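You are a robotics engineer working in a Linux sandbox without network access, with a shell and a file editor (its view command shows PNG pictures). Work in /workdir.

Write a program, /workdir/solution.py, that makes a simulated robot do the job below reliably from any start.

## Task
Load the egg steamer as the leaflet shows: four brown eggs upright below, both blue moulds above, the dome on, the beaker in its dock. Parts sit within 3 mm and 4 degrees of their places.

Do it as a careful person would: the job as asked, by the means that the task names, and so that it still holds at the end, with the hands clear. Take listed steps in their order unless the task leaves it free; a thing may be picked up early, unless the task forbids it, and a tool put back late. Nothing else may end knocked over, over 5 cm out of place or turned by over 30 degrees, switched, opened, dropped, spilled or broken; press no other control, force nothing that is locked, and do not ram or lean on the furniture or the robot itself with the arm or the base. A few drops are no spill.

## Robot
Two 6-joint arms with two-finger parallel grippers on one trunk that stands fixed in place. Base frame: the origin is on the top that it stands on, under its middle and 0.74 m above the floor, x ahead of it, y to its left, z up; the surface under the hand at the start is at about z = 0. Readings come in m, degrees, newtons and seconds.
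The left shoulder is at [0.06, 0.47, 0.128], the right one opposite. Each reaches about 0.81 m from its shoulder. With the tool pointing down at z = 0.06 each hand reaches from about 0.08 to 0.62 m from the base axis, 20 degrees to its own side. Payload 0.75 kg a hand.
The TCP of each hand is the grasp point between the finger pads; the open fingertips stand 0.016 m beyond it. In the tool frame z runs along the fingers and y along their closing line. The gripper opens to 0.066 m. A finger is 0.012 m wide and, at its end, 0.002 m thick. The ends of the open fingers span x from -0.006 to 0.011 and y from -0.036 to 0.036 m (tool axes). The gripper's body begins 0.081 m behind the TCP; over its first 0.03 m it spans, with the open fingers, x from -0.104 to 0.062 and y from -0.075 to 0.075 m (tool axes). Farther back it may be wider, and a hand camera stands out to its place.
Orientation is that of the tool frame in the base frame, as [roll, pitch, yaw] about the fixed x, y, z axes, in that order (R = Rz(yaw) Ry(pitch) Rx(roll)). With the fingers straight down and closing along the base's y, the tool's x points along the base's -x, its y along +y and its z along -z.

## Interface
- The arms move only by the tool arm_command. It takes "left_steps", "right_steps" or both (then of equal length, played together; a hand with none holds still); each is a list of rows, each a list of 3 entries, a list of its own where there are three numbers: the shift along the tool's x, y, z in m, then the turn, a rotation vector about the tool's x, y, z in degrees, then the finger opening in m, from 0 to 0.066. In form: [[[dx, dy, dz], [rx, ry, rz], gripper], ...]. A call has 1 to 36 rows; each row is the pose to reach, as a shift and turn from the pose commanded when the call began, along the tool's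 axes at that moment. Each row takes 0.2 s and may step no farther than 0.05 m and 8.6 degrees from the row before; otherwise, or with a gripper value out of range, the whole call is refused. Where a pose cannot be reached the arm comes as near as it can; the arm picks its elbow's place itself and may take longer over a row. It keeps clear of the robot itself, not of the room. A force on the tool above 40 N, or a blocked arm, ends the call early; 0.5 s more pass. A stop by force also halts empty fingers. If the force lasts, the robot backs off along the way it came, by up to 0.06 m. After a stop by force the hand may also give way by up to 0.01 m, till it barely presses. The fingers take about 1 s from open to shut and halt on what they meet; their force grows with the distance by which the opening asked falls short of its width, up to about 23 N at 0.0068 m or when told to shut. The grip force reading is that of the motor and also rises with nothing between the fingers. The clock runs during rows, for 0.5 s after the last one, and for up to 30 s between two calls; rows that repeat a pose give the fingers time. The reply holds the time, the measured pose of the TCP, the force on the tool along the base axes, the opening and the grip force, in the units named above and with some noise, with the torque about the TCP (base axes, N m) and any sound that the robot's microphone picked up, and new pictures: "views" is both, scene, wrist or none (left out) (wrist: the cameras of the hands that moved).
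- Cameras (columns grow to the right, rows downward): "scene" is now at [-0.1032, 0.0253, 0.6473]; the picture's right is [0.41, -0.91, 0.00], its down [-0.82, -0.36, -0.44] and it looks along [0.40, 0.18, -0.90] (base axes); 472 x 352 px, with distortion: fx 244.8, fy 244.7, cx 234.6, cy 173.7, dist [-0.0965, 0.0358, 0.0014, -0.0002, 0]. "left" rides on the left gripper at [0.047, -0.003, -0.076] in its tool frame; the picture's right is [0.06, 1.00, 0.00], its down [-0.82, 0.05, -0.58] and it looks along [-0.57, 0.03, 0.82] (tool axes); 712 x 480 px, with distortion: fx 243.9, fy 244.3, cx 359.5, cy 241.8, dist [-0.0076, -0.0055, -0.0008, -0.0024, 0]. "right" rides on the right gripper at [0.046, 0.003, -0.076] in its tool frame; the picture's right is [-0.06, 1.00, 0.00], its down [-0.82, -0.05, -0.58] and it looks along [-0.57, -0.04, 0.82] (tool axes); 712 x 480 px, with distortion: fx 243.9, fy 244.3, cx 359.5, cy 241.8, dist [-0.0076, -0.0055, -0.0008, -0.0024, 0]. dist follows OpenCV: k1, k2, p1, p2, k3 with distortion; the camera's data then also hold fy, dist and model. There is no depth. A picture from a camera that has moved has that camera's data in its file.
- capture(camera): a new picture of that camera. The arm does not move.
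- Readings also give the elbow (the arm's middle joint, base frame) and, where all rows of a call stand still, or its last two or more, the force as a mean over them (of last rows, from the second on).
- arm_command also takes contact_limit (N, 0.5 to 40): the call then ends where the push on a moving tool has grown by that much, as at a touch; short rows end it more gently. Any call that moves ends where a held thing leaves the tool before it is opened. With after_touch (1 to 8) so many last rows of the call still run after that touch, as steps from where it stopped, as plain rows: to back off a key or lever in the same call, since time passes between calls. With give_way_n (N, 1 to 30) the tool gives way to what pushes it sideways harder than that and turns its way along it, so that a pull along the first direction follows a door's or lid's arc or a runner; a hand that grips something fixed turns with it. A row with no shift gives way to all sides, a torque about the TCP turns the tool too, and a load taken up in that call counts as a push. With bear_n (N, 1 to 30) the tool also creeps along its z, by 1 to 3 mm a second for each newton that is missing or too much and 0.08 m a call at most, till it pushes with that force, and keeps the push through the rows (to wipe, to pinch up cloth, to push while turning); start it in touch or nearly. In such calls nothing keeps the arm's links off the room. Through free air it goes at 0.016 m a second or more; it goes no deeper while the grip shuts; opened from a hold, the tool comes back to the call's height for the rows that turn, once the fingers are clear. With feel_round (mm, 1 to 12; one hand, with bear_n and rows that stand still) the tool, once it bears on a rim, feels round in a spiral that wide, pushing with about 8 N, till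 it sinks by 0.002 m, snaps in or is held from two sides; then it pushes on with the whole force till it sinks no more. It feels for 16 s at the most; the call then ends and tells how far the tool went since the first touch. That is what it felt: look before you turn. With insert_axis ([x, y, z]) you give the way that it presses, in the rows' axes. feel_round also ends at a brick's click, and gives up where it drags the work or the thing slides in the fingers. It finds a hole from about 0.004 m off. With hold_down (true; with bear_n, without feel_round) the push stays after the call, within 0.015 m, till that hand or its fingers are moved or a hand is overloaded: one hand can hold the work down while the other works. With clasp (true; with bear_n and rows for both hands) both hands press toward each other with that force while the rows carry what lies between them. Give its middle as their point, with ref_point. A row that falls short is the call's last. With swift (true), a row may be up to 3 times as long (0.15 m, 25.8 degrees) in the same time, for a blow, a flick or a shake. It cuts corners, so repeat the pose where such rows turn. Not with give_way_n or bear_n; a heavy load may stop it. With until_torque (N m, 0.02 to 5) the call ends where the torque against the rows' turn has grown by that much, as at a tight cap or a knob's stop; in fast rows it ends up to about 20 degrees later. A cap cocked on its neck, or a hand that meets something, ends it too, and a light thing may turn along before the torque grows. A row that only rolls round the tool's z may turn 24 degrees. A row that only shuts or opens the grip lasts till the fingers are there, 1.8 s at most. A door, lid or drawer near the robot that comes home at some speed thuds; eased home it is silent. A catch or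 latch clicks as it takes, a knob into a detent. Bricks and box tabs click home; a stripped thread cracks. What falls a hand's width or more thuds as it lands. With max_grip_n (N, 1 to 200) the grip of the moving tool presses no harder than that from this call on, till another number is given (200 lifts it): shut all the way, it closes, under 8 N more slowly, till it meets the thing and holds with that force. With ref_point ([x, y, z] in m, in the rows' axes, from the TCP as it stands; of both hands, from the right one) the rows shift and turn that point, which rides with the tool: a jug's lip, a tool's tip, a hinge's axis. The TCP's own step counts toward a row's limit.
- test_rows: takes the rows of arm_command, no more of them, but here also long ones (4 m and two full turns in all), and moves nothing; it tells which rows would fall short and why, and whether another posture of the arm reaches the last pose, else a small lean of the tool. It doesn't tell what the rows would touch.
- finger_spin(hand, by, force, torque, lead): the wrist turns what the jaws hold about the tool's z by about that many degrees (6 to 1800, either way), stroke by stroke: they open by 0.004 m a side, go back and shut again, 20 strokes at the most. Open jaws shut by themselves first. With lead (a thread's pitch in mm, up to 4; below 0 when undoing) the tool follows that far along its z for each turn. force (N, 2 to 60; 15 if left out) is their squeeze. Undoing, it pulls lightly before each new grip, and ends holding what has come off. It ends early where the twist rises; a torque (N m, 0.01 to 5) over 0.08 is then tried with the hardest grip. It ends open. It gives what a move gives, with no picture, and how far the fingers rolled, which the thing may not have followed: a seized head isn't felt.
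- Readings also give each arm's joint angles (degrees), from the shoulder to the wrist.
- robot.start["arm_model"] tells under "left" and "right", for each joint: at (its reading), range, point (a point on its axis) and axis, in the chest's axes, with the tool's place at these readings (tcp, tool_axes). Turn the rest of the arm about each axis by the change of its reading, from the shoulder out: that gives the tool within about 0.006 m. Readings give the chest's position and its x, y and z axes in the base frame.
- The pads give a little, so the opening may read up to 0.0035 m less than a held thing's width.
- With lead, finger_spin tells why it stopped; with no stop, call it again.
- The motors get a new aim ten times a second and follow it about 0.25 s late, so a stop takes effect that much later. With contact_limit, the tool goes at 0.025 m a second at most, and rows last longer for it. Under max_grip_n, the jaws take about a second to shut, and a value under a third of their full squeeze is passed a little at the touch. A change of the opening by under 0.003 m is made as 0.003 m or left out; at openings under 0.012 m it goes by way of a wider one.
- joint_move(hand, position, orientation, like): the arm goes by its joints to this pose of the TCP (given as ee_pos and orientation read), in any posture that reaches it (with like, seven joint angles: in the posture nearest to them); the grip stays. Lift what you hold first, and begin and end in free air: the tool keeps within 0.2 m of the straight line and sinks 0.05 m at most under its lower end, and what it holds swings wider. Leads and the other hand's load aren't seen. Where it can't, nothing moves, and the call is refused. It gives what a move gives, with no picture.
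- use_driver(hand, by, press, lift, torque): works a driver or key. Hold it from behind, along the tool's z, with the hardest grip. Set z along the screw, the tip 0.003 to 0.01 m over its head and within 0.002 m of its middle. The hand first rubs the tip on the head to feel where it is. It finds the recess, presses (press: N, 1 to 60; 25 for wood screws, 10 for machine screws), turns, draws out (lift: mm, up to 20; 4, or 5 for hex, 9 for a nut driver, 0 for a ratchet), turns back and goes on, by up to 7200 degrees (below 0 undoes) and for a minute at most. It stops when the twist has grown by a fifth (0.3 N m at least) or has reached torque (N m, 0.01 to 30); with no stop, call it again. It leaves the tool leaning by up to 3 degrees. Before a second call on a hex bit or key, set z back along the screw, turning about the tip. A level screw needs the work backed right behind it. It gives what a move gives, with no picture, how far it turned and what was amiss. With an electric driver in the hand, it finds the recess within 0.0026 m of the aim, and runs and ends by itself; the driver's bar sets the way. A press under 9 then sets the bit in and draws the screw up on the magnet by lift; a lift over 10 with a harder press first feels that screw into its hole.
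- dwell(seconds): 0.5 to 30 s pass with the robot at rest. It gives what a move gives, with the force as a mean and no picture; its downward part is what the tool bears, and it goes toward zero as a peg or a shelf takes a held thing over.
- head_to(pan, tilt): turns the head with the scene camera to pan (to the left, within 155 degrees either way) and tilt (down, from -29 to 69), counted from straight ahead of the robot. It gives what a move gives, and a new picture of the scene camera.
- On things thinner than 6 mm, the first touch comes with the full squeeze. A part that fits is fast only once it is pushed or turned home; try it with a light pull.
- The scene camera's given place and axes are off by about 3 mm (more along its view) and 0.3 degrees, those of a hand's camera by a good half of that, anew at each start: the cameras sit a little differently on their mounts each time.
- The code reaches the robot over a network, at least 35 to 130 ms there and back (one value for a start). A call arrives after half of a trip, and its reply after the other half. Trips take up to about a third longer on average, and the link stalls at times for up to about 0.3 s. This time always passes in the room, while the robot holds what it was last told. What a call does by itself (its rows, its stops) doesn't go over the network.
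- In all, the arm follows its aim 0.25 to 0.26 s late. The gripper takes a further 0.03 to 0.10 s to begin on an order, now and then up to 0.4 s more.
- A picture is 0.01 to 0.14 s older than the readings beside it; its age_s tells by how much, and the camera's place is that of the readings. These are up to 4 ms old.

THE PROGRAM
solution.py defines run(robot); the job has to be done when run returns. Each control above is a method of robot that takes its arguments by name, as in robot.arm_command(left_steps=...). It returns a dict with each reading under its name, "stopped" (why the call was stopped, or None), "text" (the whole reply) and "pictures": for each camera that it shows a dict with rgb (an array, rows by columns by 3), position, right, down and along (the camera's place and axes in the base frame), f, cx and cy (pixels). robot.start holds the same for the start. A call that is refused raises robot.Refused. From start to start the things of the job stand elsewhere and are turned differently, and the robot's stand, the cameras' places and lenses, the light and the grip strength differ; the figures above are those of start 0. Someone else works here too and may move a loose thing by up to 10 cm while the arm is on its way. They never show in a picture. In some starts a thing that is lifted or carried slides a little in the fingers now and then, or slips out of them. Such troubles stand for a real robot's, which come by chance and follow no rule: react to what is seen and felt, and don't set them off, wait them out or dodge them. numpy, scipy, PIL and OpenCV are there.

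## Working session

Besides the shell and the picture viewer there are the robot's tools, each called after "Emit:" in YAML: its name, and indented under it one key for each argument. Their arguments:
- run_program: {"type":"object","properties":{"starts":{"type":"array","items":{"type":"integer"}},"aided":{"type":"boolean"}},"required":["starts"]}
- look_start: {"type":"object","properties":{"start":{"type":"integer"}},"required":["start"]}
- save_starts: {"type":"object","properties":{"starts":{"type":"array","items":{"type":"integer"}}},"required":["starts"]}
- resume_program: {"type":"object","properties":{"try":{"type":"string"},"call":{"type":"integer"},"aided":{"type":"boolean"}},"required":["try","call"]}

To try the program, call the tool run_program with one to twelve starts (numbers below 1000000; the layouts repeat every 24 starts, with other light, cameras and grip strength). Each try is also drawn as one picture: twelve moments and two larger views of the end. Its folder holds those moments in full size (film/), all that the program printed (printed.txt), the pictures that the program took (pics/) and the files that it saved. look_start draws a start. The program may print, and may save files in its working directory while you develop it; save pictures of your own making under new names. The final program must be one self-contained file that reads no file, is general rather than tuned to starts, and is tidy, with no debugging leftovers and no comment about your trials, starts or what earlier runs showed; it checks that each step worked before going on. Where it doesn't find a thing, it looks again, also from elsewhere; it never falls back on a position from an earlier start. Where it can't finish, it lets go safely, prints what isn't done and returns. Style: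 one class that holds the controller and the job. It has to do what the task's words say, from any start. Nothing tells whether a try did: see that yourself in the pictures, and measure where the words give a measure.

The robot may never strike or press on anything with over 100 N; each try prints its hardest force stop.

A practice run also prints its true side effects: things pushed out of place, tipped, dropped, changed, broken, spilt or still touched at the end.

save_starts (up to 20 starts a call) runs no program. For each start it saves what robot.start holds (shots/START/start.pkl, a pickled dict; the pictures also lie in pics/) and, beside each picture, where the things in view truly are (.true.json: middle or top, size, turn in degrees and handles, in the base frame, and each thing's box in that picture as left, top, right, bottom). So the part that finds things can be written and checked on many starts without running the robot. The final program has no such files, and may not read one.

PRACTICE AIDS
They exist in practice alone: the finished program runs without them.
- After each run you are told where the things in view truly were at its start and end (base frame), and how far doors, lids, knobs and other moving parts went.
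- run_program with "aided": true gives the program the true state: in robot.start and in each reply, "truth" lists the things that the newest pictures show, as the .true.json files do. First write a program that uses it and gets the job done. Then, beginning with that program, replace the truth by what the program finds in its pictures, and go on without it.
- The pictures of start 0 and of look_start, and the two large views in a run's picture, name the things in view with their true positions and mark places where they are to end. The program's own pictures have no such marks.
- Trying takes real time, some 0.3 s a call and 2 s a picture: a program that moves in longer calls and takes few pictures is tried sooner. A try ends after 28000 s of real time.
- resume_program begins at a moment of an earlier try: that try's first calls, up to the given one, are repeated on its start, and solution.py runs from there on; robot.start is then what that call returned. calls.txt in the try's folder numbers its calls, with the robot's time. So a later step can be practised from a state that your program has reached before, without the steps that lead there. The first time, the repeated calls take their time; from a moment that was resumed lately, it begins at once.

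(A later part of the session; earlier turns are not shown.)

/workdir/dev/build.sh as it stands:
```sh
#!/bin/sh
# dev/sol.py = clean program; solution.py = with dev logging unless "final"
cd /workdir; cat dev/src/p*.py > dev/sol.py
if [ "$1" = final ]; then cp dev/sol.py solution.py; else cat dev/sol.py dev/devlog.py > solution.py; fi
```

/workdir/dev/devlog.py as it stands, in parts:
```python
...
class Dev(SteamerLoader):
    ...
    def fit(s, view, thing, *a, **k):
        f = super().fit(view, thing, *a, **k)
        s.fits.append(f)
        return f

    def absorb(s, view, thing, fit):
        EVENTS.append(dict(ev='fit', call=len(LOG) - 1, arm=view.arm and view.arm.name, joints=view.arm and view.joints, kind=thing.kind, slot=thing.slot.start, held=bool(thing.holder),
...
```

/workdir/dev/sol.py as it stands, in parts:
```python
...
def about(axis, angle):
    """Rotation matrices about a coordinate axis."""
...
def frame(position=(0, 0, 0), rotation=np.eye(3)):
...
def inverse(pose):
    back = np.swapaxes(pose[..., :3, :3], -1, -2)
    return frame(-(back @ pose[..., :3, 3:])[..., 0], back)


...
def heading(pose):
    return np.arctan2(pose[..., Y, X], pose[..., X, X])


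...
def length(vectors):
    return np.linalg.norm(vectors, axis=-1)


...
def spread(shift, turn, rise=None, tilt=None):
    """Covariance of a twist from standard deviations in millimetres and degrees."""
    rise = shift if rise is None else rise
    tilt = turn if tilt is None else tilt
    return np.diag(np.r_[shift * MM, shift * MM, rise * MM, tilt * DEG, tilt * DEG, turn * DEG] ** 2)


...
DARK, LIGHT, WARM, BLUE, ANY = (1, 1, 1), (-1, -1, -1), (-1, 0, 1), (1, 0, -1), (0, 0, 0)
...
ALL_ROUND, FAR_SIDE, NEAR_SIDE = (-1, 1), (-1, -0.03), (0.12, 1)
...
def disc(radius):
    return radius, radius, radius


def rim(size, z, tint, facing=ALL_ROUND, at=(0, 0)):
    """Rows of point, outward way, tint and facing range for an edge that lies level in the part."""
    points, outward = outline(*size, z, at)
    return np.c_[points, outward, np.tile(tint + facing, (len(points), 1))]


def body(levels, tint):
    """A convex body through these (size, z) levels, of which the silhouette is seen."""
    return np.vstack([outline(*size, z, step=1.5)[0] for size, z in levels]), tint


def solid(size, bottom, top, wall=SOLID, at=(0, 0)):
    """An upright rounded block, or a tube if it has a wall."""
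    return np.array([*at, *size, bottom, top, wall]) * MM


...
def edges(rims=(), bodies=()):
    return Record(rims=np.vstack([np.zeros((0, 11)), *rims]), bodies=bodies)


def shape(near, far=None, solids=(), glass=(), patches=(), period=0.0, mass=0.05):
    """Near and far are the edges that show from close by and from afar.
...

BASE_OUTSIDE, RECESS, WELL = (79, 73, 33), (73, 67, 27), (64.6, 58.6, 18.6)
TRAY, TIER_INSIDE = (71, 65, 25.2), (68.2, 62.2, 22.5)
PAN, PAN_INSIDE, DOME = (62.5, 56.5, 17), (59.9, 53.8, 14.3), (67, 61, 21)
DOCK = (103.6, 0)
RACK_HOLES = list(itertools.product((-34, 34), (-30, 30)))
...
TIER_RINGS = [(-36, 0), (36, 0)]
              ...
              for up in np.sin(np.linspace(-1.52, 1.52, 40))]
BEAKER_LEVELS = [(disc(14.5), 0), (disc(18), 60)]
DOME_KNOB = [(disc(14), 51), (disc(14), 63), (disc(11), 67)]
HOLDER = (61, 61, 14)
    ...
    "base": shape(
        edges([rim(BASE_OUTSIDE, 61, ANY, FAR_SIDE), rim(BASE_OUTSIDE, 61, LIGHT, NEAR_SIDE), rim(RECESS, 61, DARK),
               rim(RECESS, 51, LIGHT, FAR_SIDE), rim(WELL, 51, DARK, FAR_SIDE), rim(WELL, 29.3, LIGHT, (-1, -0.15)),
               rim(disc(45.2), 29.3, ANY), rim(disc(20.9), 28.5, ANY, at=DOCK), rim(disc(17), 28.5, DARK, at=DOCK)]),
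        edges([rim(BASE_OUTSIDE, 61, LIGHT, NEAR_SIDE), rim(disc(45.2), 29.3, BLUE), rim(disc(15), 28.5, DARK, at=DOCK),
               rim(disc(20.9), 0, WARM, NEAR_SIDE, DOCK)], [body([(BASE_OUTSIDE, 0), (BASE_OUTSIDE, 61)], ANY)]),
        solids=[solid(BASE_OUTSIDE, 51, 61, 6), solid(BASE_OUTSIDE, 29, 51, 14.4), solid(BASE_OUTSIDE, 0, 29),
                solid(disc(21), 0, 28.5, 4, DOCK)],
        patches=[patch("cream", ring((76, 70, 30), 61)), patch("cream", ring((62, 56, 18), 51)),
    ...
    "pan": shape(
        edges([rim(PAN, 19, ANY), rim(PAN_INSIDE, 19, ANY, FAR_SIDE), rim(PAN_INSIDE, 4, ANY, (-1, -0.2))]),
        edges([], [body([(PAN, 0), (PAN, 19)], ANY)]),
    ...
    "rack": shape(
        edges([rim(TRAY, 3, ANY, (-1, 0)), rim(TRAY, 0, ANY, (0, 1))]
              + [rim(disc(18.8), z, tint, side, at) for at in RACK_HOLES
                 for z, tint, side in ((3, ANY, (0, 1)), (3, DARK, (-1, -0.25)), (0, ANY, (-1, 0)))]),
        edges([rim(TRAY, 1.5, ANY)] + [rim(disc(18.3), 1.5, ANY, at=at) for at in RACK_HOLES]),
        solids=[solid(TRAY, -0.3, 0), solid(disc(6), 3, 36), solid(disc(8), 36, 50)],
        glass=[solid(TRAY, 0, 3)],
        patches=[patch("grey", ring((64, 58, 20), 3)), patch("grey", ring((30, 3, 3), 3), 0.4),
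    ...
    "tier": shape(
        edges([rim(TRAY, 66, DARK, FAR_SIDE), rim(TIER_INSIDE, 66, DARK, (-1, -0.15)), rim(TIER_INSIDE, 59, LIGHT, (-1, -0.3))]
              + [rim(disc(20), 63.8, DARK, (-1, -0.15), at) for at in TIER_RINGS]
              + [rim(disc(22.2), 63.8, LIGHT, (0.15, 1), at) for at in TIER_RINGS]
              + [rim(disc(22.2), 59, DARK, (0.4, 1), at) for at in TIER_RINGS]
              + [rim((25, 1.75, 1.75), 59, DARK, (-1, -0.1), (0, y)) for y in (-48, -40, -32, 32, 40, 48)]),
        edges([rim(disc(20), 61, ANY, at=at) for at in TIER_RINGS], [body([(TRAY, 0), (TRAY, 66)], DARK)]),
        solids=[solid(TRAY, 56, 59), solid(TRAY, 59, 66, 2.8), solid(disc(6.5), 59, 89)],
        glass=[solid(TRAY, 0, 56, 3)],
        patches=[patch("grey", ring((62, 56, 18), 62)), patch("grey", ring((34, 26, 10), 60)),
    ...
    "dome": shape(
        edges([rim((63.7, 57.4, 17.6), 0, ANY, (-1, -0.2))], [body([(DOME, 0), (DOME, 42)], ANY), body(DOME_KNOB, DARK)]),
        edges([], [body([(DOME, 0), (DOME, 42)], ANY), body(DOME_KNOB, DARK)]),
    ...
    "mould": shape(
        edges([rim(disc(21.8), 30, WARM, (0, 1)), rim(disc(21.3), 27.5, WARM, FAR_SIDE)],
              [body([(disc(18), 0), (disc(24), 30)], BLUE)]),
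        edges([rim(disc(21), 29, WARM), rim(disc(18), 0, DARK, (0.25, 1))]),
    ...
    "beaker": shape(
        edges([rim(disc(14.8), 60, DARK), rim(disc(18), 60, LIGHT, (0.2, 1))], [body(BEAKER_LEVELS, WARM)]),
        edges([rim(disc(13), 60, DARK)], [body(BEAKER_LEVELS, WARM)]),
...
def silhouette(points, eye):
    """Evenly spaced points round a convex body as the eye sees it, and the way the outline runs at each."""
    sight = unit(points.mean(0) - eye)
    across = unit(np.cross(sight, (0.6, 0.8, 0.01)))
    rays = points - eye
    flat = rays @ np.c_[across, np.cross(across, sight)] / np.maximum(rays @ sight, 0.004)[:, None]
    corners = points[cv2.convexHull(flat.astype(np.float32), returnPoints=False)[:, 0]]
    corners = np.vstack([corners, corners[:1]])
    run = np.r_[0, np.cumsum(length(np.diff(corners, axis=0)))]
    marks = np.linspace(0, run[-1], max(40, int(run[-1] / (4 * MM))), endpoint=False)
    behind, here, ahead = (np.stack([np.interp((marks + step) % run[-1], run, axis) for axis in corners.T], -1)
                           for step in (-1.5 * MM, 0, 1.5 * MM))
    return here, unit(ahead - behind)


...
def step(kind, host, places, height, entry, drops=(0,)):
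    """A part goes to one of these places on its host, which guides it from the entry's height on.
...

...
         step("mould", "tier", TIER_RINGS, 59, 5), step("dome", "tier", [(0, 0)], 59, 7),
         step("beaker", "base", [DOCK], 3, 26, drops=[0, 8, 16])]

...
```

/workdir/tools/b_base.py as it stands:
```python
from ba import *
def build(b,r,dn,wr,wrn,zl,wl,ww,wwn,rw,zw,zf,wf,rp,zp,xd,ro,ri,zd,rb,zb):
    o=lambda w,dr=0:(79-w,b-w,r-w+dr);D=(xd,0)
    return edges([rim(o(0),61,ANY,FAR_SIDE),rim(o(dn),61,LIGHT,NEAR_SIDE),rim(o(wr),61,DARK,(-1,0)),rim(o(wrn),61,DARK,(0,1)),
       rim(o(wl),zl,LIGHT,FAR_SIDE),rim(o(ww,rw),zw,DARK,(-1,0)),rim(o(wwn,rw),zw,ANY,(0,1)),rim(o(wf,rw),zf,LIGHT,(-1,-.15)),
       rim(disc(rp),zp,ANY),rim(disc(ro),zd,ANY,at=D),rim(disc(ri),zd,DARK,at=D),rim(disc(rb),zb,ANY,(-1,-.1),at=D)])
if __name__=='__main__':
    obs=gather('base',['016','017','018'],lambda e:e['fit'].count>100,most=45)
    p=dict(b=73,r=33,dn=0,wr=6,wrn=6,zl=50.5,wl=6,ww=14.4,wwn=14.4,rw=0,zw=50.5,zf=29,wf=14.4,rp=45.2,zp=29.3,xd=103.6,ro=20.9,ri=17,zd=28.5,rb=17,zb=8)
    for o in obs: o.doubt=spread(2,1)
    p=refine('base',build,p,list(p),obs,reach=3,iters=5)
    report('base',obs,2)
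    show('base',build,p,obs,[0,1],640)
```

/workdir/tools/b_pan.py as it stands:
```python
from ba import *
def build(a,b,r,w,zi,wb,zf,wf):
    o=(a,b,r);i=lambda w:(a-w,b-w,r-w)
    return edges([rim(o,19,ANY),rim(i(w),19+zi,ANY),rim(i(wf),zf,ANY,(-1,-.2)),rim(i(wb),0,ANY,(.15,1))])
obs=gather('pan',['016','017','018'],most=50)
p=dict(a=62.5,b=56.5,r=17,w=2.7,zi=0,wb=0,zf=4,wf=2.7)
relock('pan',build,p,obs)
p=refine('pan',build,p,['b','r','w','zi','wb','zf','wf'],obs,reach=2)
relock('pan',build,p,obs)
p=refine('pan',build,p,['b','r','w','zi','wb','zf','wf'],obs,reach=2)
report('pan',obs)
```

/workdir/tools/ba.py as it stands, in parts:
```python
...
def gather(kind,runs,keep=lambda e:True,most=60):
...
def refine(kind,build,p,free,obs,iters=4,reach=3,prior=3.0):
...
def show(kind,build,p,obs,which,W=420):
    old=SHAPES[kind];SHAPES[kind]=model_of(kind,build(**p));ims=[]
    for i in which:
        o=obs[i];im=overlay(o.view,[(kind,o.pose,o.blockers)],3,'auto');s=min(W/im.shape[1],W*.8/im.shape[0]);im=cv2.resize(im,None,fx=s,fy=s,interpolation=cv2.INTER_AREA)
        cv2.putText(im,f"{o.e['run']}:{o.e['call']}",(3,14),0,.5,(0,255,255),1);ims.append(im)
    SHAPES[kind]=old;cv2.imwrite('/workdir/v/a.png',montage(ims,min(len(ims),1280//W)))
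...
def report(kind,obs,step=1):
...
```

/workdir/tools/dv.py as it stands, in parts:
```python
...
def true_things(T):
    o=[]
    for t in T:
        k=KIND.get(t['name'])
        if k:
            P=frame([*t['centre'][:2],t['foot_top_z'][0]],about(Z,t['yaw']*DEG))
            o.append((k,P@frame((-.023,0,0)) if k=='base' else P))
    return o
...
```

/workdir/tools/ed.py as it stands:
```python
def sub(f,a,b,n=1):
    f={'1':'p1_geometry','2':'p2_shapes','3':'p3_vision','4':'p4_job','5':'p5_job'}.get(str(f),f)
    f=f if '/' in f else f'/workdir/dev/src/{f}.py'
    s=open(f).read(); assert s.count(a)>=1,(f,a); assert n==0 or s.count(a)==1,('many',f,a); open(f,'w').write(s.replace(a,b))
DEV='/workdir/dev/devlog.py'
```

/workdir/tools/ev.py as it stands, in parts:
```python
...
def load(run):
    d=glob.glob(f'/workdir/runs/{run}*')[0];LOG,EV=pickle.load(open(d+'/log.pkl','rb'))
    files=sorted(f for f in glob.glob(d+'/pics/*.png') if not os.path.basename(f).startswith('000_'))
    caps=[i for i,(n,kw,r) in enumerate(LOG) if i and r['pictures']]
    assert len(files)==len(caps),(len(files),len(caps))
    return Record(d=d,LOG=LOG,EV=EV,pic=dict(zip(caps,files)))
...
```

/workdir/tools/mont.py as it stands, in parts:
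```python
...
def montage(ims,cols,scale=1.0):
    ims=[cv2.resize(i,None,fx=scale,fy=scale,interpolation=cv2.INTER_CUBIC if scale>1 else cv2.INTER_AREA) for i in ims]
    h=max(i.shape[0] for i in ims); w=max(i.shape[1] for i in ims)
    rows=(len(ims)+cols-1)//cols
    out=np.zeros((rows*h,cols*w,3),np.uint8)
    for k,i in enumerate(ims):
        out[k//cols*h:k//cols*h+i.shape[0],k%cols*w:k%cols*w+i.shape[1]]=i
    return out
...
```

View /workdir/v/a.png

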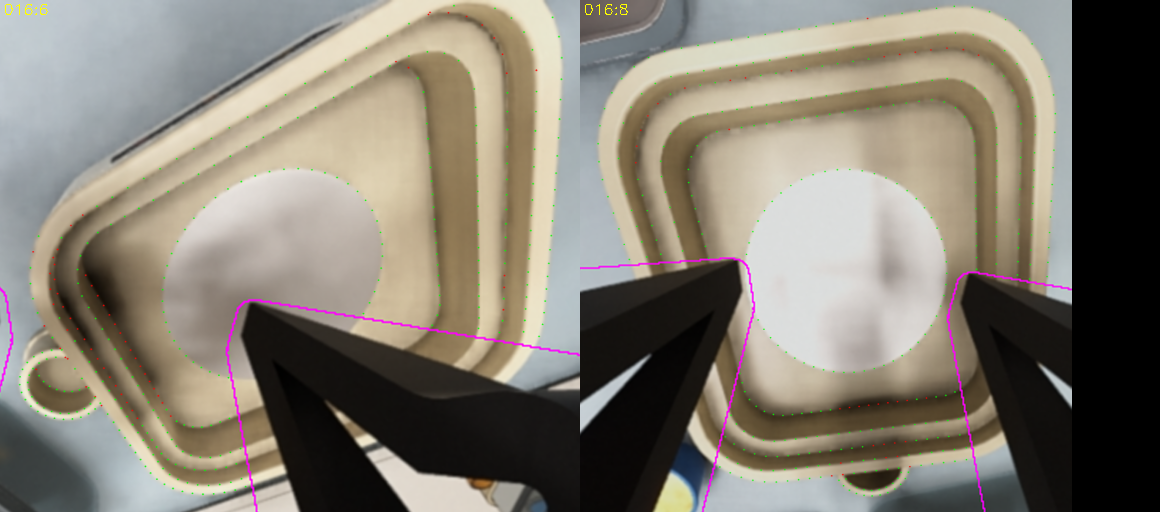

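```bash
cd /workdir/tools; cat > b_rest.py <<'E'
from ba import *
def rack(b,r,dn,zn,hx,hy,rh,rn,zt,zb):
    H=list(itertools.product((-hx,hx),(-hy,hy)))
    return edges([rim((71,b,r),3,ANY,(-1,0)),rim((71-dn,b-dn,r-dn),zn,ANY,(0,1))]+[rim(disc(q),z,t,s,at) for at in H for q,z,t,s in((rn,3,ANY,(0,1)),(rh,zt,DARK,(-1,-.25)),(rh,zb,ANY,(-1,0)))])
def tier(b,r,w,wn,zp,wp,x,ri,ro,zr,zo,y0,y1,y2,sl,sw,zs):
    o=lambda w:(71-w,b-w,r-w);C=[(-x,0),(x,0)]
    return edges([rim(o(0),66,DARK,FAR_SIDE),rim(o(w),66,DARK,(-1,-.15)),rim(o(wp),zp,LIGHT,(-1,-.3))]
      +[rim(disc(ri),zr,DARK,(-1,-.15),at) for at in C]+[rim(disc(ro),zr,LIGHT,(.15,1),at) for at in C]+[rim(disc(ro),zo,DARK,(.4,1),at) for at in C]
      +[rim((sl,sw,sw),zs,DARK,(-1,-.1),(0,y)) for y in(-y2,-y1,-y0,y0,y1,y2)])
def dome(b,r,zt,w,zi,rk,z0,z1,rt):
    o=lambda w:(67-w,b-w,r-w)
    return edges([rim(o(w),zi,ANY,(-1,-.2))],[body([(o(0),0),(o(0),zt)],ANY),body([(disc(rk),z0),(disc(rk),z1),(disc(rt),67)],DARK)])
def mould(ri,rf,zf,rb,zo,R):
    return edges([rim(disc(ri),30,WARM,(0,1)),rim(disc(rf),zf,WARM,(-1,0))],[body([(disc(rb),0),(disc(R),zo),(disc(R),30)],BLUE)])
def beaker(ri,rn,ro,rb,rq,zq,R):
    return edges([rim(disc(ri),60,DARK,(-1,0)),rim(disc(rn),60,DARK,(0,1)),rim(disc(ro),60,LIGHT,(.2,1)),rim(disc(rq),zq,BLUE)],[body([(disc(rb),0),(disc(R),60)],WARM)])
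P=dict(rack=dict(b=65,r=25.2,dn=0,zn=0,hx=34,hy=30,rh=18.8,rn=18.8,zt=3,zb=0),
 tier=dict(b=65,r=25.2,w=2.8,wn=2.8,zp=59,wp=2.8,x=36,ri=20,ro=22.2,zr=63.8,zo=59,y0=32,y1=40,y2=48,sl=25,sw=1.75,zs=59),
 dome=dict(b=61,r=21,zt=42,w=3.4,zi=0,rk=14,z0=51,z1=63,rt=11),mould=dict(ri=21.8,rf=21.5,zf=28.5,rb=18,zo=29.5,R=24),beaker=dict(ri=14.8,rn=14.8,ro=18,rb=14.5,rq=11.5,zq=3,R=17.9))
if __name__=='__main__':
  for kind in sys.argv[2:]:
    build=globals()[kind];obs=gather(kind,sys.argv[1].split(','),most=36);p=P[kind];print(kind)
    for o in obs:
        o.doubt=spread(2,1)
        t=o.e['true']
        if t and t['tilt']==0 and not o.e['held']:
            o.guess=inverse(o.e['camera'])@frame([*o.e['place'][:2,3],t['foot_top_z'][0]],about(Z,heading(o.e['place'])));o.doubt=spread(2,1,.8,.3)
    p=refine(kind,build,p,[k for k in p if k not in('R',)],obs,reach=3,iters=4)
    report(kind,obs,1+len(obs)//14)
    if len(sys.argv)==3: show(kind,build,p,obs,np.linspace(0,len(obs)-1,6).astype(int))
E
(OMP_NUM_THREADS=1 python b_rest.py 017,018 rack tier dome > /tmp/a.txt &  OMP_NUM_THREADS=1 python b_rest.py 018 mould beaker > /tmp/b.txt; wait); grep -v "^[12] " /tmp/a.txt /tmp/b.txt -h
```

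```text
rack
0 36 match 0.723 mad 0.205
3 36 match 0.787 mad 0.137
b=64.98±0.02, r=25.34±0.05, dn=-0.03±0.07, zn=-1.86±1.55, hx=34.02±0.01, hy=30.00±0.01, rh=19.00±0.01, rn=18.97±0.02, zt=3.41±0.04, zb=-0.21±0.04
17:35 0.87 -2.9 6.0 1.1 t0/0 | 17:43* 0.86 0.1 1.6 2.2 t0/0 | 17:65 0.83 -0.6 3.3 1.2 t0/0 | 17:75 0.75 0.0 2.7 1.3 t0/0 | 17:113 0.79 0.1 2.6 1.7 t0/0 | 17:193 0.63 0.4 2.8 1.3 t0/0 | 18:100 0.86 -3.2 5.7 0.8 t0/0 | 18:113* 0.78 -0.2 3.0 1.6 t0/0 | 18:131 0.88 -0.5 2.7 1.3 t0/0 | 18:152 0.85 -0.2 2.8 1.8 t0/0 | 18:173 0.85 -0.7 2.7 1.1 t0/0 | 18:192 0.54 1.3 4.0 8.3 t1/0
tier
0 15 match 0.822 mad 0.188
3 15 match 0.898 mad 0.103
b=64.91±0.02, r=25.21±0.05, w=2.91±0.01, wn=2.80±3.00, zp=59.65±0.09, wp=3.02±0.06, x=36.09±0.03, ri=20.08±0.05, ro=22.44±0.04, zr=63.84±0.12, zo=59.52±0.25, y0=31.92±0.02, y1=39.98±0.03, y2=47.92±0.03, sl=25.28±0.03, sw=1.84±0.02, zs=58.78±0.06
18:205 0.96 1.8 3.5 -1.5 t0/0 | 18:211* 0.85 3.5 3.3 -0.0 t1/1 | 18:215* 0.84 -0.3 2.8 -1.6 t0/0 | 18:223 0.93 0.2 3.2 -2.2 t0/0 | 18:236 0.95 0.0 3.1 -2.6 t0/0 | 18:244 0.93 0.3 3.2 -2.7 t0/0 | 18:258 0.88 0.0 3.0 -3.2 t0/0 | 18:266 0.94 0.0 3.1 -2.8 t0/0
dome
0 14 match 0.790 mad 0.161
3 14 match 0.827 mad 0.121
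b=61.02±0.03, r=21.10±0.04, zt=42.94±0.28, w=2.94±0.08, zi=-0.51±0.34, rk=13.96±0.02, z0=51.50±0.31, z1=63.33±0.29, rt=11.00±3.00
18:269 0.88 -3.9 3.6 0.1 t0/0 | 18:278 0.88 -4.4 3.4 -0.9 t0/0 | 18:284* 0.90 -4.0 2.6 0.2 t0/0 | 18:291 0.90 -4.3 3.2 -0.8 t0/0 | 18:297* 0.82 2.2 4.4 2.1 t0/0 | 18:303* 0.84 0.1 4.4 1.0 t1/1 | 18:310* 0.67 0.2 4.8 -0.0 t0/0
mould
0 14 match 0.731 mad 0.273
3 14 match 0.754 mad 0.231
ri=21.78±0.03, rf=21.68±0.03, zf=28.50±0.06, rb=18.31±0.05, zo=29.92±0.20
18:226 0.86 -1.6 0.8 1.0 t0/0 | 18:232* 0.71 -0.8 1.1 -0.2 t1/0 | 18:236* 0.79 0.6 2.7 -1.0 t3/1 | 18:244 0.85 0.2 3.2 0.7 t0/0 | 18:249 0.74 -0.4 0.6 0.4 t0/0 | 18:256* 0.67 1.0 3.8 -0.7 t1/1 | 18:262* 0.66 -0.7 3.1 0.3 t1/0
beaker
0 9 match 0.692 mad 0.154
3 9 match 0.756 mad 0.160
ri=14.86±0.01, rn=14.85±0.06, ro=18.00±3.00, rb=14.90±0.13, rq=12.40±0.09, zq=4.11±1.07
18:317 0.74 -0.2 0.2 0.8 t0/0 | 18:319 0.78 -0.5 0.9 1.7 t0/0 | 18:323* 0.75 -0.0 0.9 1.3 t1/0 | 18:325* 0.74 0.8 3.6 0.8 t1/2 | 18:327* 0.76 0.6 2.8 1.7 t2/2 | 18:333* 0.75 0.7 2.4 2.2 t2/3 | 18:335* 0.74 0.7 3.1 1.3 t2/2 | 18:344* 0.73 0.7 2.5 1.9 t1/0 | 18:348 0.82 1.2 2.4 1.5 t0/0
```

```bash
cd /workdir/tools; OMP_NUM_THREADS=1 python b_rest.py 018 mould >/dev/null; cp ../v/a.png /tmp/m.png; OMP_NUM_THREADS=1 python b_rest.py 018 beaker > /dev/null; python - <<'E'
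import cv2,numpy as np
from ev import *
a=cv2.imread('/tmp/m.png');b=cv2.imread('/workdir/v/a.png');h=b.shape[0]//2
R=load('017');c=cv2.resize(cv2.imread(R.pic[94])[45:180,530:700],None,fx=2.5,fy=2.5,interpolation=cv2.INTER_CUBIC)
cv2.imwrite('/workdir/v/a.png',montage([a,np.hstack([b[:h,:840],cv2.resize(c,(420,h))])],1))
E
```

```text
(no output)
```

View /workdir/v/a.png

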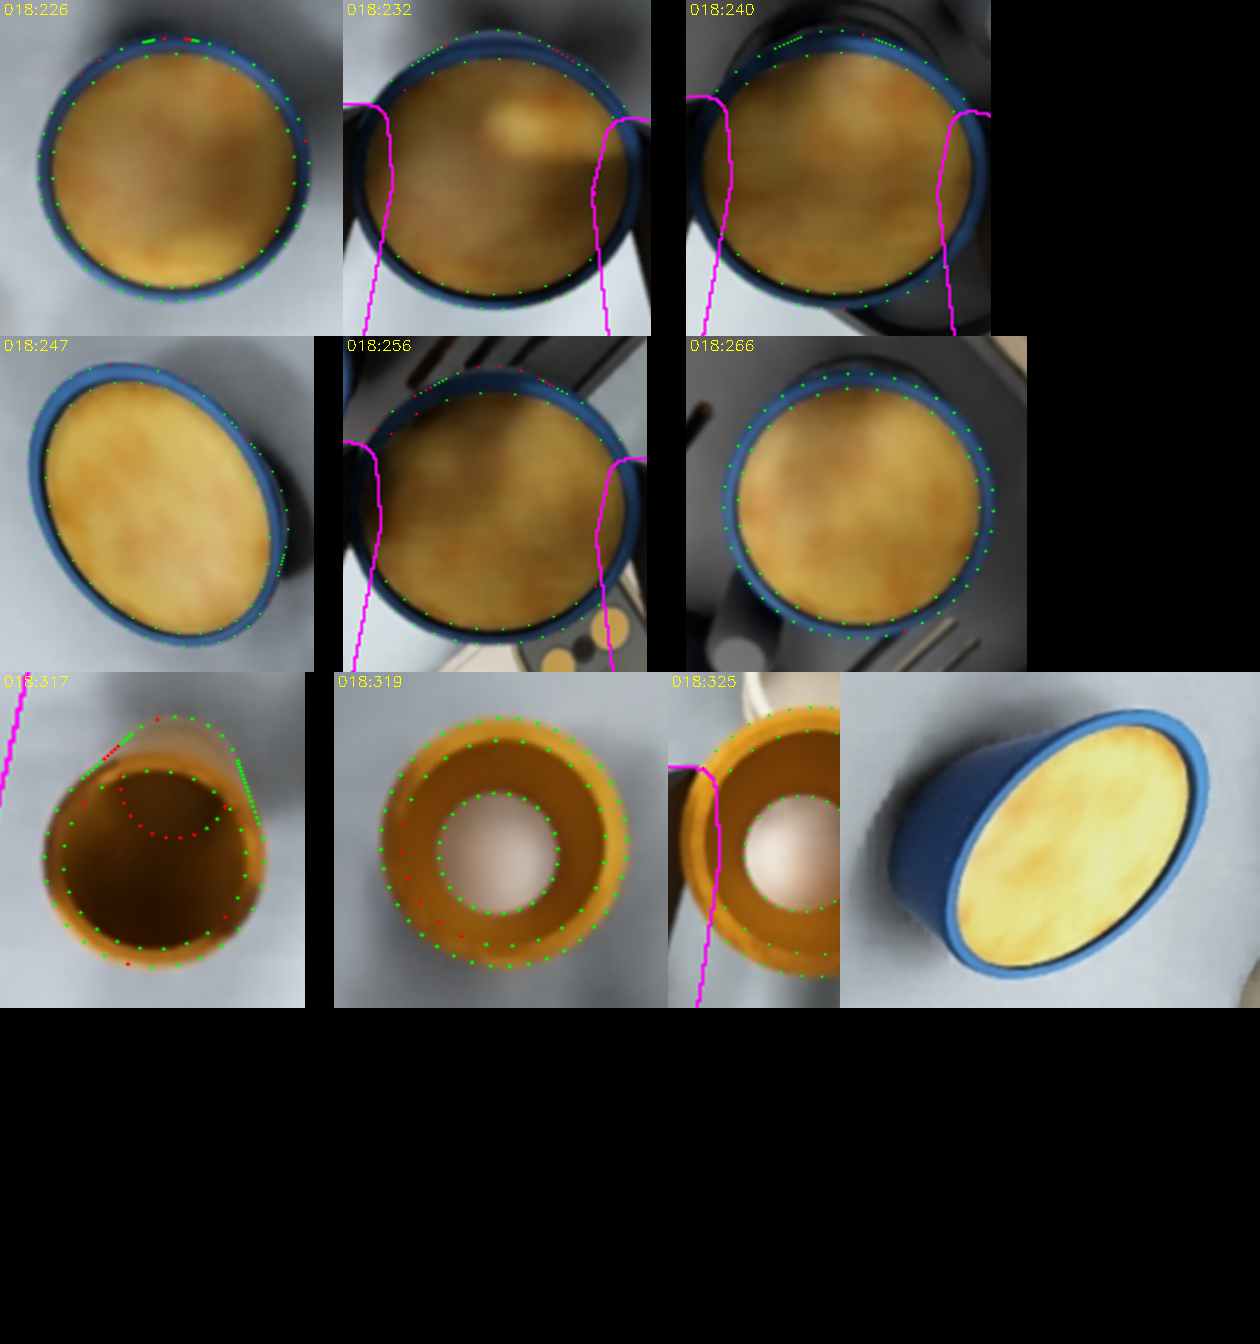

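```bash
cd /workdir/tools; python - <<'E'
from ed import *
sub(2,'''BASE_OUTSIDE, RECESS, WELL = (79, 73, 33), (73, 67, 27), (64.6, 58.6, 18.6)
TRAY, TIER_INSIDE = (71, 65, 25.2), (68.2, 62.2, 22.5)
PAN, PAN_INSIDE, DOME = (62.5, 56.5, 17), (59.9, 53.8, 14.3), (67, 61, 21)''','''BASE_OUTSIDE, RECESS, WELL = (79, 73, 33), (72.85, 66.85, 27), (64.7, 58.7, 18.7)
TRAY, TIER_INSIDE = (71, 65, 25.2), (68.05, 62.05, 22.3)
PAN, PAN_INSIDE, DOME = (62.5, 56.5, 16.7), (59.9, 53.9, 14.1), (67, 61, 21)''')
sub(2,'''        edges([rim(BASE_OUTSIDE, 61, ANY, FAR_SIDE), rim(BASE_OUTSIDE, 61, LIGHT, NEAR_SIDE), rim(RECESS, 61, DARK),
               rim(RECESS, 51, LIGHT, FAR_SIDE), rim(WELL, 51, DARK, FAR_SIDE), rim(WELL, 29.3, LIGHT, (-1, -0.15)),
               rim(disc(45.2), 29.3, ANY), rim(disc(20.9), 28.5, ANY, at=DOCK), rim(disc(17), 28.5, DARK, at=DOCK)]),''',
'''        edges([rim(BASE_OUTSIDE, 60.6, ANY, FAR_SIDE), rim(BASE_OUTSIDE, 60.6, LIGHT, NEAR_SIDE), rim(RECESS, 60.6, DARK),
               rim(RECESS, 51, LIGHT, FAR_SIDE), rim(WELL, 50.4, DARK, (-1, 0)), rim(WELL, 50.4, ANY, (0, 1)),
               rim(WELL, 28.1, LIGHT, (-1, -0.15)), rim(disc(45.2), 28.3, ANY),
               rim(disc(20.85), 27.7, ANY, at=DOCK), rim(disc(16.95), 27.7, DARK, at=DOCK)]),''')
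sub(2,'''edges([rim(BASE_OUTSIDE, 61, LIGHT, NEAR_SIDE), rim(disc(45.2), 29.3, BLUE), rim(disc(15), 28.5, DARK, at=DOCK),''','''edges([rim(BASE_OUTSIDE, 60.6, LIGHT, NEAR_SIDE), rim(disc(45.2), 28.3, BLUE), rim(disc(15), 27.7, DARK, at=DOCK),''')
sub(2,'[body([(BASE_OUTSIDE, 0), (BASE_OUTSIDE, 61)], ANY)]','[body([(BASE_OUTSIDE, 0), (BASE_OUTSIDE, 60.6)], ANY)]')
sub(2,'''solids=[solid(BASE_OUTSIDE, 51, 61, 6), solid(BASE_OUTSIDE, 29, 51, 14.4), solid(BASE_OUTSIDE, 0, 29),
                solid(disc(21), 0, 28.5, 4, DOCK)],''','''solids=[solid(BASE_OUTSIDE, 50.4, 60.6, 6), solid(BASE_OUTSIDE, 28, 50.4, 14.3), solid(BASE_OUTSIDE, 0, 28),
                solid(disc(21), 0, 27.7, 4, DOCK)],''')
sub(2,'edges([rim(PAN, 19, ANY), rim(PAN_INSIDE, 19, ANY, FAR_SIDE), rim(PAN_INSIDE, 4, ANY, (-1, -0.2))]),','edges([rim(PAN, 19, ANY), rim(PAN_INSIDE, 18.85, ANY), rim(PAN_INSIDE, 4.1, ANY, (-1, -0.2))]),')
sub(2,'''        edges([rim(TRAY, 3, ANY, (-1, 0)), rim(TRAY, 0, ANY, (0, 1))]
              + [rim(disc(18.8), z, tint, side, at) for at in RACK_HOLES
                 for z, tint, side in ((3, ANY, (0, 1)), (3, DARK, (-1, -0.25)), (0, ANY, (-1, 0)))]),
        edges([rim(TRAY, 1.5, ANY)] + [rim(disc(18.3), 1.5, ANY, at=at) for at in RACK_HOLES]),
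        solids=[solid(TRAY, -0.3, 0), solid(disc(6), 3, 36), solid(disc(8), 36, 50)],
        glass=[solid(TRAY, 0, 3)],''','''        edges([rim(TRAY, 3.8, ANY, (-1, 0)), rim(TRAY, 0.2, ANY, (0, 1))]
              + [rim(disc(19), z, tint, side, at) for at in RACK_HOLES
                 for z, tint, side in ((3.8, ANY, (0, 1)), (4.1, DARK, (-1, -0.25)), (0.4, ANY, (-1, 0)))]),
        edges([rim(TRAY, 2, ANY)] + [rim(disc(18.3), 2, ANY, at=at) for at in RACK_HOLES]),
        solids=[solid(TRAY, -0.3, 0), solid(disc(6), 4, 36), solid(disc(8), 36, 50)],
        glass=[solid(TRAY, 0, 4)],''')
sub(2,'''        edges([rim(TRAY, 66, DARK, FAR_SIDE), rim(TIER_INSIDE, 66, DARK, (-1, -0.15)), rim(TIER_INSIDE, 59, LIGHT, (-1, -0.3))]
              + [rim(disc(20), 63.8, DARK, (-1, -0.15), at) for at in TIER_RINGS]
              + [rim(disc(22.2), 63.8, LIGHT, (0.15, 1), at) for at in TIER_RINGS]
              + [rim(disc(22.2), 59, DARK, (0.4, 1), at) for at in TIER_RINGS]
              + [rim((25, 1.75, 1.75), 59, DARK, (-1, -0.1), (0, y)) for y in (-48, -40, -32, 32, 40, 48)]),
        edges([rim(disc(20), 61, ANY, at=at) for at in TIER_RINGS], [body([(TRAY, 0), (TRAY, 66)], DARK)]),
        solids=[solid(TRAY, 56, 59), solid(TRAY, 59, 66, 2.8), solid(disc(6.5), 59, 89)],
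        glass=[solid(TRAY, 0, 56, 3)],''','''        edges([rim(TRAY, 63, DARK, FAR_SIDE), rim(TIER_INSIDE, 63, DARK, (-1, -0.15)), rim(TIER_INSIDE, 56.5, LIGHT, (-1, -0.3))]
              + [rim(disc(20.05), 60.85, DARK, (-1, -0.15), at) for at in TIER_RINGS]
              + [rim(disc(22.45), 60.85, LIGHT, (0.15, 1), at) for at in TIER_RINGS]
              + [rim(disc(22.45), 56.4, DARK, (0.4, 1), at) for at in TIER_RINGS]
              + [rim((25.25, 1.85, 1.85), 55.8, DARK, (-1, -0.1), (0, y)) for y in (-48, -40, -32, 32, 40, 48)]),
        edges([rim(disc(20), 58, ANY, at=at) for at in TIER_RINGS], [body([(TRAY, 0), (TRAY, 63)], DARK)]),
        solids=[solid(TRAY, 53, 55.8), solid(TRAY, 55.8, 63, 2.9), solid(disc(6.5), 55.8, 89)],
        glass=[solid(TRAY, 0, 53, 3)],''')
sub(2,'''edges([rim((63.7, 57.4, 17.6), 0, ANY, (-1, -0.2))], [body([(DOME, 0), (DOME, 42)], ANY), body(DOME_KNOB, DARK)]),''','''edges([rim((64, 58, 18), 0, ANY, (-1, -0.2))], [body([(DOME, 0), (DOME, 43)], ANY), body(DOME_KNOB, DARK)]),''')
sub(2,'DOME_KNOB = [(disc(14), 51), (disc(14), 63), (disc(11), 67)]','DOME_KNOB = [(disc(14), 51.7), (disc(14), 63.5), (disc(11), 67)]')
sub(2,'''        edges([rim(disc(21.8), 30, WARM, (0, 1)), rim(disc(21.3), 27.5, WARM, FAR_SIDE)],
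              [body([(disc(18), 0), (disc(24), 30)], BLUE)]),''','''        edges([rim(disc(21.8), 30, WARM, (0, 1)), rim(disc(21.7), 28.5, WARM, (-1, 0))],
              [body([(disc(18.3), 0), (disc(24.05), 30)], BLUE)]),''')
sub(2,'BEAKER_LEVELS = [(disc(14.5), 0), (disc(18), 60)]','BEAKER_LEVELS = [(disc(15), 0), (disc(18.1), 60)]')
sub(2,'edges([rim(disc(14.8), 60, DARK), rim(disc(18), 60, LIGHT, (0.2, 1))], [body(BEAKER_LEVELS, WARM)]),','edges([rim(disc(15), 60, DARK), rim(disc(18.1), 60, LIGHT, (0.2, 1)), rim(disc(12.5), 4, BLUE)], [body(BEAKER_LEVELS, WARM)]),')
sub(3,'''    corners = points[cv2.convexHull(flat.astype(np.float32), returnPoints=False)[:, 0]]
    corners = np.vstack([corners, corners[:1]])
    run = np.r_[0, np.cumsum(length(np.diff(corners, axis=0)))]
''','''    hull = cv2.convexHull(flat.astype(np.float32), returnPoints=False)[:, 0]
    corners, flat = points[np.r_[hull, hull[0]]], flat[np.r_[hull, hull[0]]]
    run = np.r_[0, np.cumsum(length(np.diff(flat, axis=0)))] * length(points.mean(0) - eye)
''')
sub(4,'''STEPS = [step("pan", "base", [(0, 0)], 29, 21, drops=[14]), step("rack", "base", [(0, 0)], 50.5, 10),
         step("egg", "rack", RACK_HOLES, -12, 8), step("tier", "base", [(0, 0)], 54, 7),
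         step("mould", "tier", TIER_RINGS, 59, 5), step("dome", "tier", [(0, 0)], 59, 7),
         step("beaker", "base", [DOCK], 3, 26, drops=[0, 8, 16])]''','''STEPS = [step("pan", "base", [(0, 0)], 28.3, 22, drops=[15]), step("rack", "base", [(0, 0)], 50.4, 10),
         step("egg", "rack", RACK_HOLES, -12.3, 8), step("tier", "base", [(0, 0)], 54.4, 7),
         step("mould", "tier", TIER_RINGS, 55.8, 5), step("dome", "tier", [(0, 0)], 55.8, 7),
         step("beaker", "base", [DOCK], 8, 20, drops=[0, 6, 12])]''')
sub(DEV,"        s.fits.append(f)\n","        s.fits.append(f)\n        if f:\n            f.joints = view.arm and view.joints\n")
E
../dev/build.sh
```

```text
(no output)
```

Emit:
run_program:
  starts: [1,2,3]
  aided: true

```text
start 1: the program ran to its end; ended at 105 s after 70 calls; force stops 0; side effects: es pan is still touched; picture: runs/019_start1/film.png
truly, at the start (base frame, m): egg steamer base middle [0.383, 0.24, 0.031], turned -81.0 degrees; water pan middle [0.242, 0.437, 0.01], turned -90.0 degrees; egg rack middle [0.428, 0.455, 0.025], turned -89.0 degrees; brown egg middle [0.162, 0.128, 0.028], turned -5.0 degrees; brown egg middle [0.284, 0.037, 0.031], turned -96.0 degrees; brown egg middle [0.209, -0.024, 0.031], turned -96.0 degrees; brown egg middle [0.106, 0.195, 0.028], turned -160.0 degrees; upper tier middle [0.428, 0.01, 0.045], turned -87.0 degrees; blue egg bite mould middle [0.223, 0.304, 0.015], turned 164.0 degrees; blue egg bite mould middle [0.11, 0.315, 0.015], turned 89.0 degrees; steamer dome middle [0.241, 0.602, 0.034], turned 6.0 degrees; water beaker middle [0.255, 0.171, 0.03], turned 167.0 degrees; waffle iron base middle [0.382, -0.49, 0.045], turned -90.0 degrees; leaflet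 middle [0.619, -0.46, 0.133], turned -90.0 degrees; upper waffle plate middle [0.44, -0.305, 0.023], turned -90.0 degrees; lower waffle plate middle [0.305, -0.305, 0.006], turned -90.0 degrees
truly, at the end (base frame, m): egg steamer base middle [0.383, 0.24, 0.031], turned -81.0 degrees; water pan middle [0.394, 0.273, 0.17], turned -171.0 degrees; egg rack middle [0.428, 0.455, 0.025], turned -89.0 degrees; brown egg middle [0.162, 0.128, 0.028], turned -5.0 degrees; brown egg middle [0.284, 0.037, 0.031], turned -96.0 degrees; brown egg middle [0.209, -0.024, 0.031], turned -96.0 degrees; brown egg middle [0.106, 0.195, 0.028], turned -160.0 degrees; upper tier middle [0.428, 0.01, 0.045], turned -87.0 degrees; blue egg bite mould middle [0.223, 0.304, 0.015], turned 164.0 degrees; blue egg bite mould middle [0.11, 0.315, 0.015], turned 89.0 degrees; steamer dome middle [0.241, 0.602, 0.034], turned 6.0 degrees; water beaker middle [0.255, 0.171, 0.03], turned 167.0 degrees; leaflet middle [0.612, 0.283, 0.133], turned -91.0 degrees; clamp knob middle [0.21, -0.4, 0.011], turned -90.0 degrees; waffle iron base middle [0.382, -0.49, 0.045], turned -90.0 degrees; pin cap middle [0.205, -0.34, 0.009], turned -90.0 degrees
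Trouble: the pan doesn't go in
Trouble: there is no room to set the pan down
Trouble: there is no room to set the pan down
Trouble: there is no room to set the pan down
Trouble: there is no room to set the pan down
Trouble: there is no room to set the pan down
Trouble: there is no room to set the pan down
Trouble: there is no room to set the pan down
Trouble: there is no room to set the pan down
Not done: pan, rack, egg, tier, mould, dome, beaker.
cpu 25.677811045000002 calls 71 pictures 27

start 2: the program ran to its end; ended at 446 s after 309 calls; force stops 0; side effects: none; picture: runs/019_start2/film.png
truly, at the start (base frame, m): egg steamer base middle [0.386, 0.137, 0.031], turned -91.0 degrees; water pan middle [0.273, 0.353, 0.01], turned -3.0 degrees; egg rack middle [0.427, 0.36, 0.025], turned -91.0 degrees; brown egg middle [0.1, 0.067, 0.028], turned -97.0 degrees; brown egg middle [0.134, -0.088, 0.028], turned 177.0 degrees; brown egg middle [0.135, -0.161, 0.028], turned -17.0 degrees; brown egg middle [0.299, -0.089, 0.031], turned -90.0 degrees; upper tier middle [0.411, -0.072, 0.045], turned -88.0 degrees; blue egg bite mould middle [0.25, 0.198, 0.015], turned 119.0 degrees; blue egg bite mould middle [0.095, 0.153, 0.015], turned -98.0 degrees; steamer dome middle [0.387, 0.519, 0.034], turned 0.0 degrees; water beaker middle [0.166, 0.09, 0.03], turned 120.0 degrees; wooden egg holder middle [0.265, -0.055, 0.01], turned -90.0 degrees; waffle iron top middle [0.344, -0.24, 0.012], turned -90.0 degrees; leaflet middle [0.616, 0.143, 0.133], turned -91.0 degrees; lamp cap middle [0.205, -0.38, 0.008], turned -90.0 degrees
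truly, at the end (base frame, m): egg steamer base middle [0.386, 0.137, 0.031], turned -91.0 degrees; egg rack middle [0.386, 0.159, 0.075], turned -91.0 degrees; brown egg middle [0.356, 0.193, 0.066], turned -114.0 degrees; brown egg middle [0.355, 0.125, 0.066], turned 66.0 degrees; upper tier middle [0.387, 0.159, 0.099], turned -91.0 degrees; blue egg bite mould middle [0.387, 0.195, 0.125], turned 110.0 degrees; blue egg bite mould middle [0.387, 0.124, 0.125], turned -69.0 degrees; steamer dome middle [0.387, 0.159, 0.144], turned -92.0 degrees; water beaker middle [0.384, 0.057, 0.038], turned 120.0 degrees; clamp knob middle [0.21, -0.5, 0.011], turned -90.0 degrees; pin cap middle [0.205, -0.44, 0.009], turned -90.0 degrees; lamp cap middle [0.205, -0.38, 0.008], turned -90.0 degrees; lower waffle plate middle [0.305, -0.405, 0.006], turned -90.0 degrees; waffle iron base middle [0.382, -0.59, 0.045], turned -90.0 degrees; upper waffle plate middle [0.44, -0.405, 0.023], turned -90.0 degrees; waffle iron top middle [0.344, -0.24, 0.012], turned -90.0 degrees
Trouble: the tier doesn't sit well
The steamer is loaded.
cpu 50.040452906 calls 310 pictures 108

start 3: the program ran to its end; ended at 129 s after 82 calls; force stops 0; side effects: none; picture: runs/019_start3/film.png
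truly, at the start (base frame, m): egg steamer base middle [0.39, 0.128, 0.031], turned -94.0 degrees; water pan middle [0.253, 0.328, 0.01], turned -91.0 degrees; egg rack middle [0.413, 0.327, 0.025], turned -97.0 degrees; brown egg middle [0.159, 0.103, 0.028], turned -129.0 degrees; brown egg middle [0.125, -0.093, 0.028], turned -163.0 degrees; brown egg middle [0.106, -0.008, 0.028], turned 42.0 degrees; brown egg middle [0.212, -0.177, 0.028], turned 129.0 degrees; upper tier middle [0.415, -0.08, 0.045], turned -87.0 degrees; blue egg bite mould middle [0.218, 0.209, 0.015], turned -5.0 degrees; blue egg bite mould middle [0.233, 0.111, 0.015], turned -96.0 degrees; steamer dome middle [0.426, 0.514, 0.034], turned -19.0 degrees; water beaker middle [0.132, 0.292, 0.03], turned 97.0 degrees; wooden egg holder middle [0.265, -0.055, 0.01], turned -90.0 degrees; waffle iron top middle [0.344, -0.24, 0.012], turned -90.0 degrees; leaflet middle [0.612, 0.106, 0.133], turned -90.0 degrees; lower waffle plate middle [0.305, -0.405, 0.006], turned -90.0 degrees
truly, at the end (base frame, m): egg steamer base middle [0.39, 0.128, 0.031], turned -94.0 degrees; water pan middle [0.24, 0.347, 0.01], turned -94.0 degrees; egg rack middle [0.413, 0.327, 0.025], turned -97.0 degrees; brown egg middle [0.159, 0.103, 0.028], turned -129.0 degrees; brown egg middle [0.125, -0.093, 0.028], turned -163.0 degrees; brown egg middle [0.106, -0.008, 0.028], turned 42.0 degrees; brown egg middle [0.212, -0.177, 0.028], turned 129.0 degrees; upper tier middle [0.415, -0.08, 0.045], turned -87.0 degrees; blue egg bite mould middle [0.218, 0.209, 0.015], turned -5.0 degrees; blue egg bite mould middle [0.233, 0.111, 0.015], turned -96.0 degrees; steamer dome middle [0.426, 0.514, 0.034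], turned -19.0 degrees; water beaker middle [0.132, 0.292, 0.03], turned 97.0 degrees; clamp knob middle [0.21, -0.5, 0.011], turned -90.0 degrees; pin cap middle [0.205, -0.44, 0.009], turned -90.0 degrees; lower waffle plate middle [0.305, -0.405, 0.006], turned -90.0 degrees; lamp cap middle [0.205, -0.38, 0.008], turned -90.0 degrees
Trouble: the base was hard to see
Trouble: the base was hard to see
Trouble: the base was hard to see
Trouble: the base was hard to see
Trouble: the base was hard to see
Trouble: the base was hard to see
Trouble: the base was hard to see
Trouble: the base was hard to see
Not done: pan, rack, egg, tier, mould, dome, beaker.
cpu 27.604154747 calls 83 pictures 39
```

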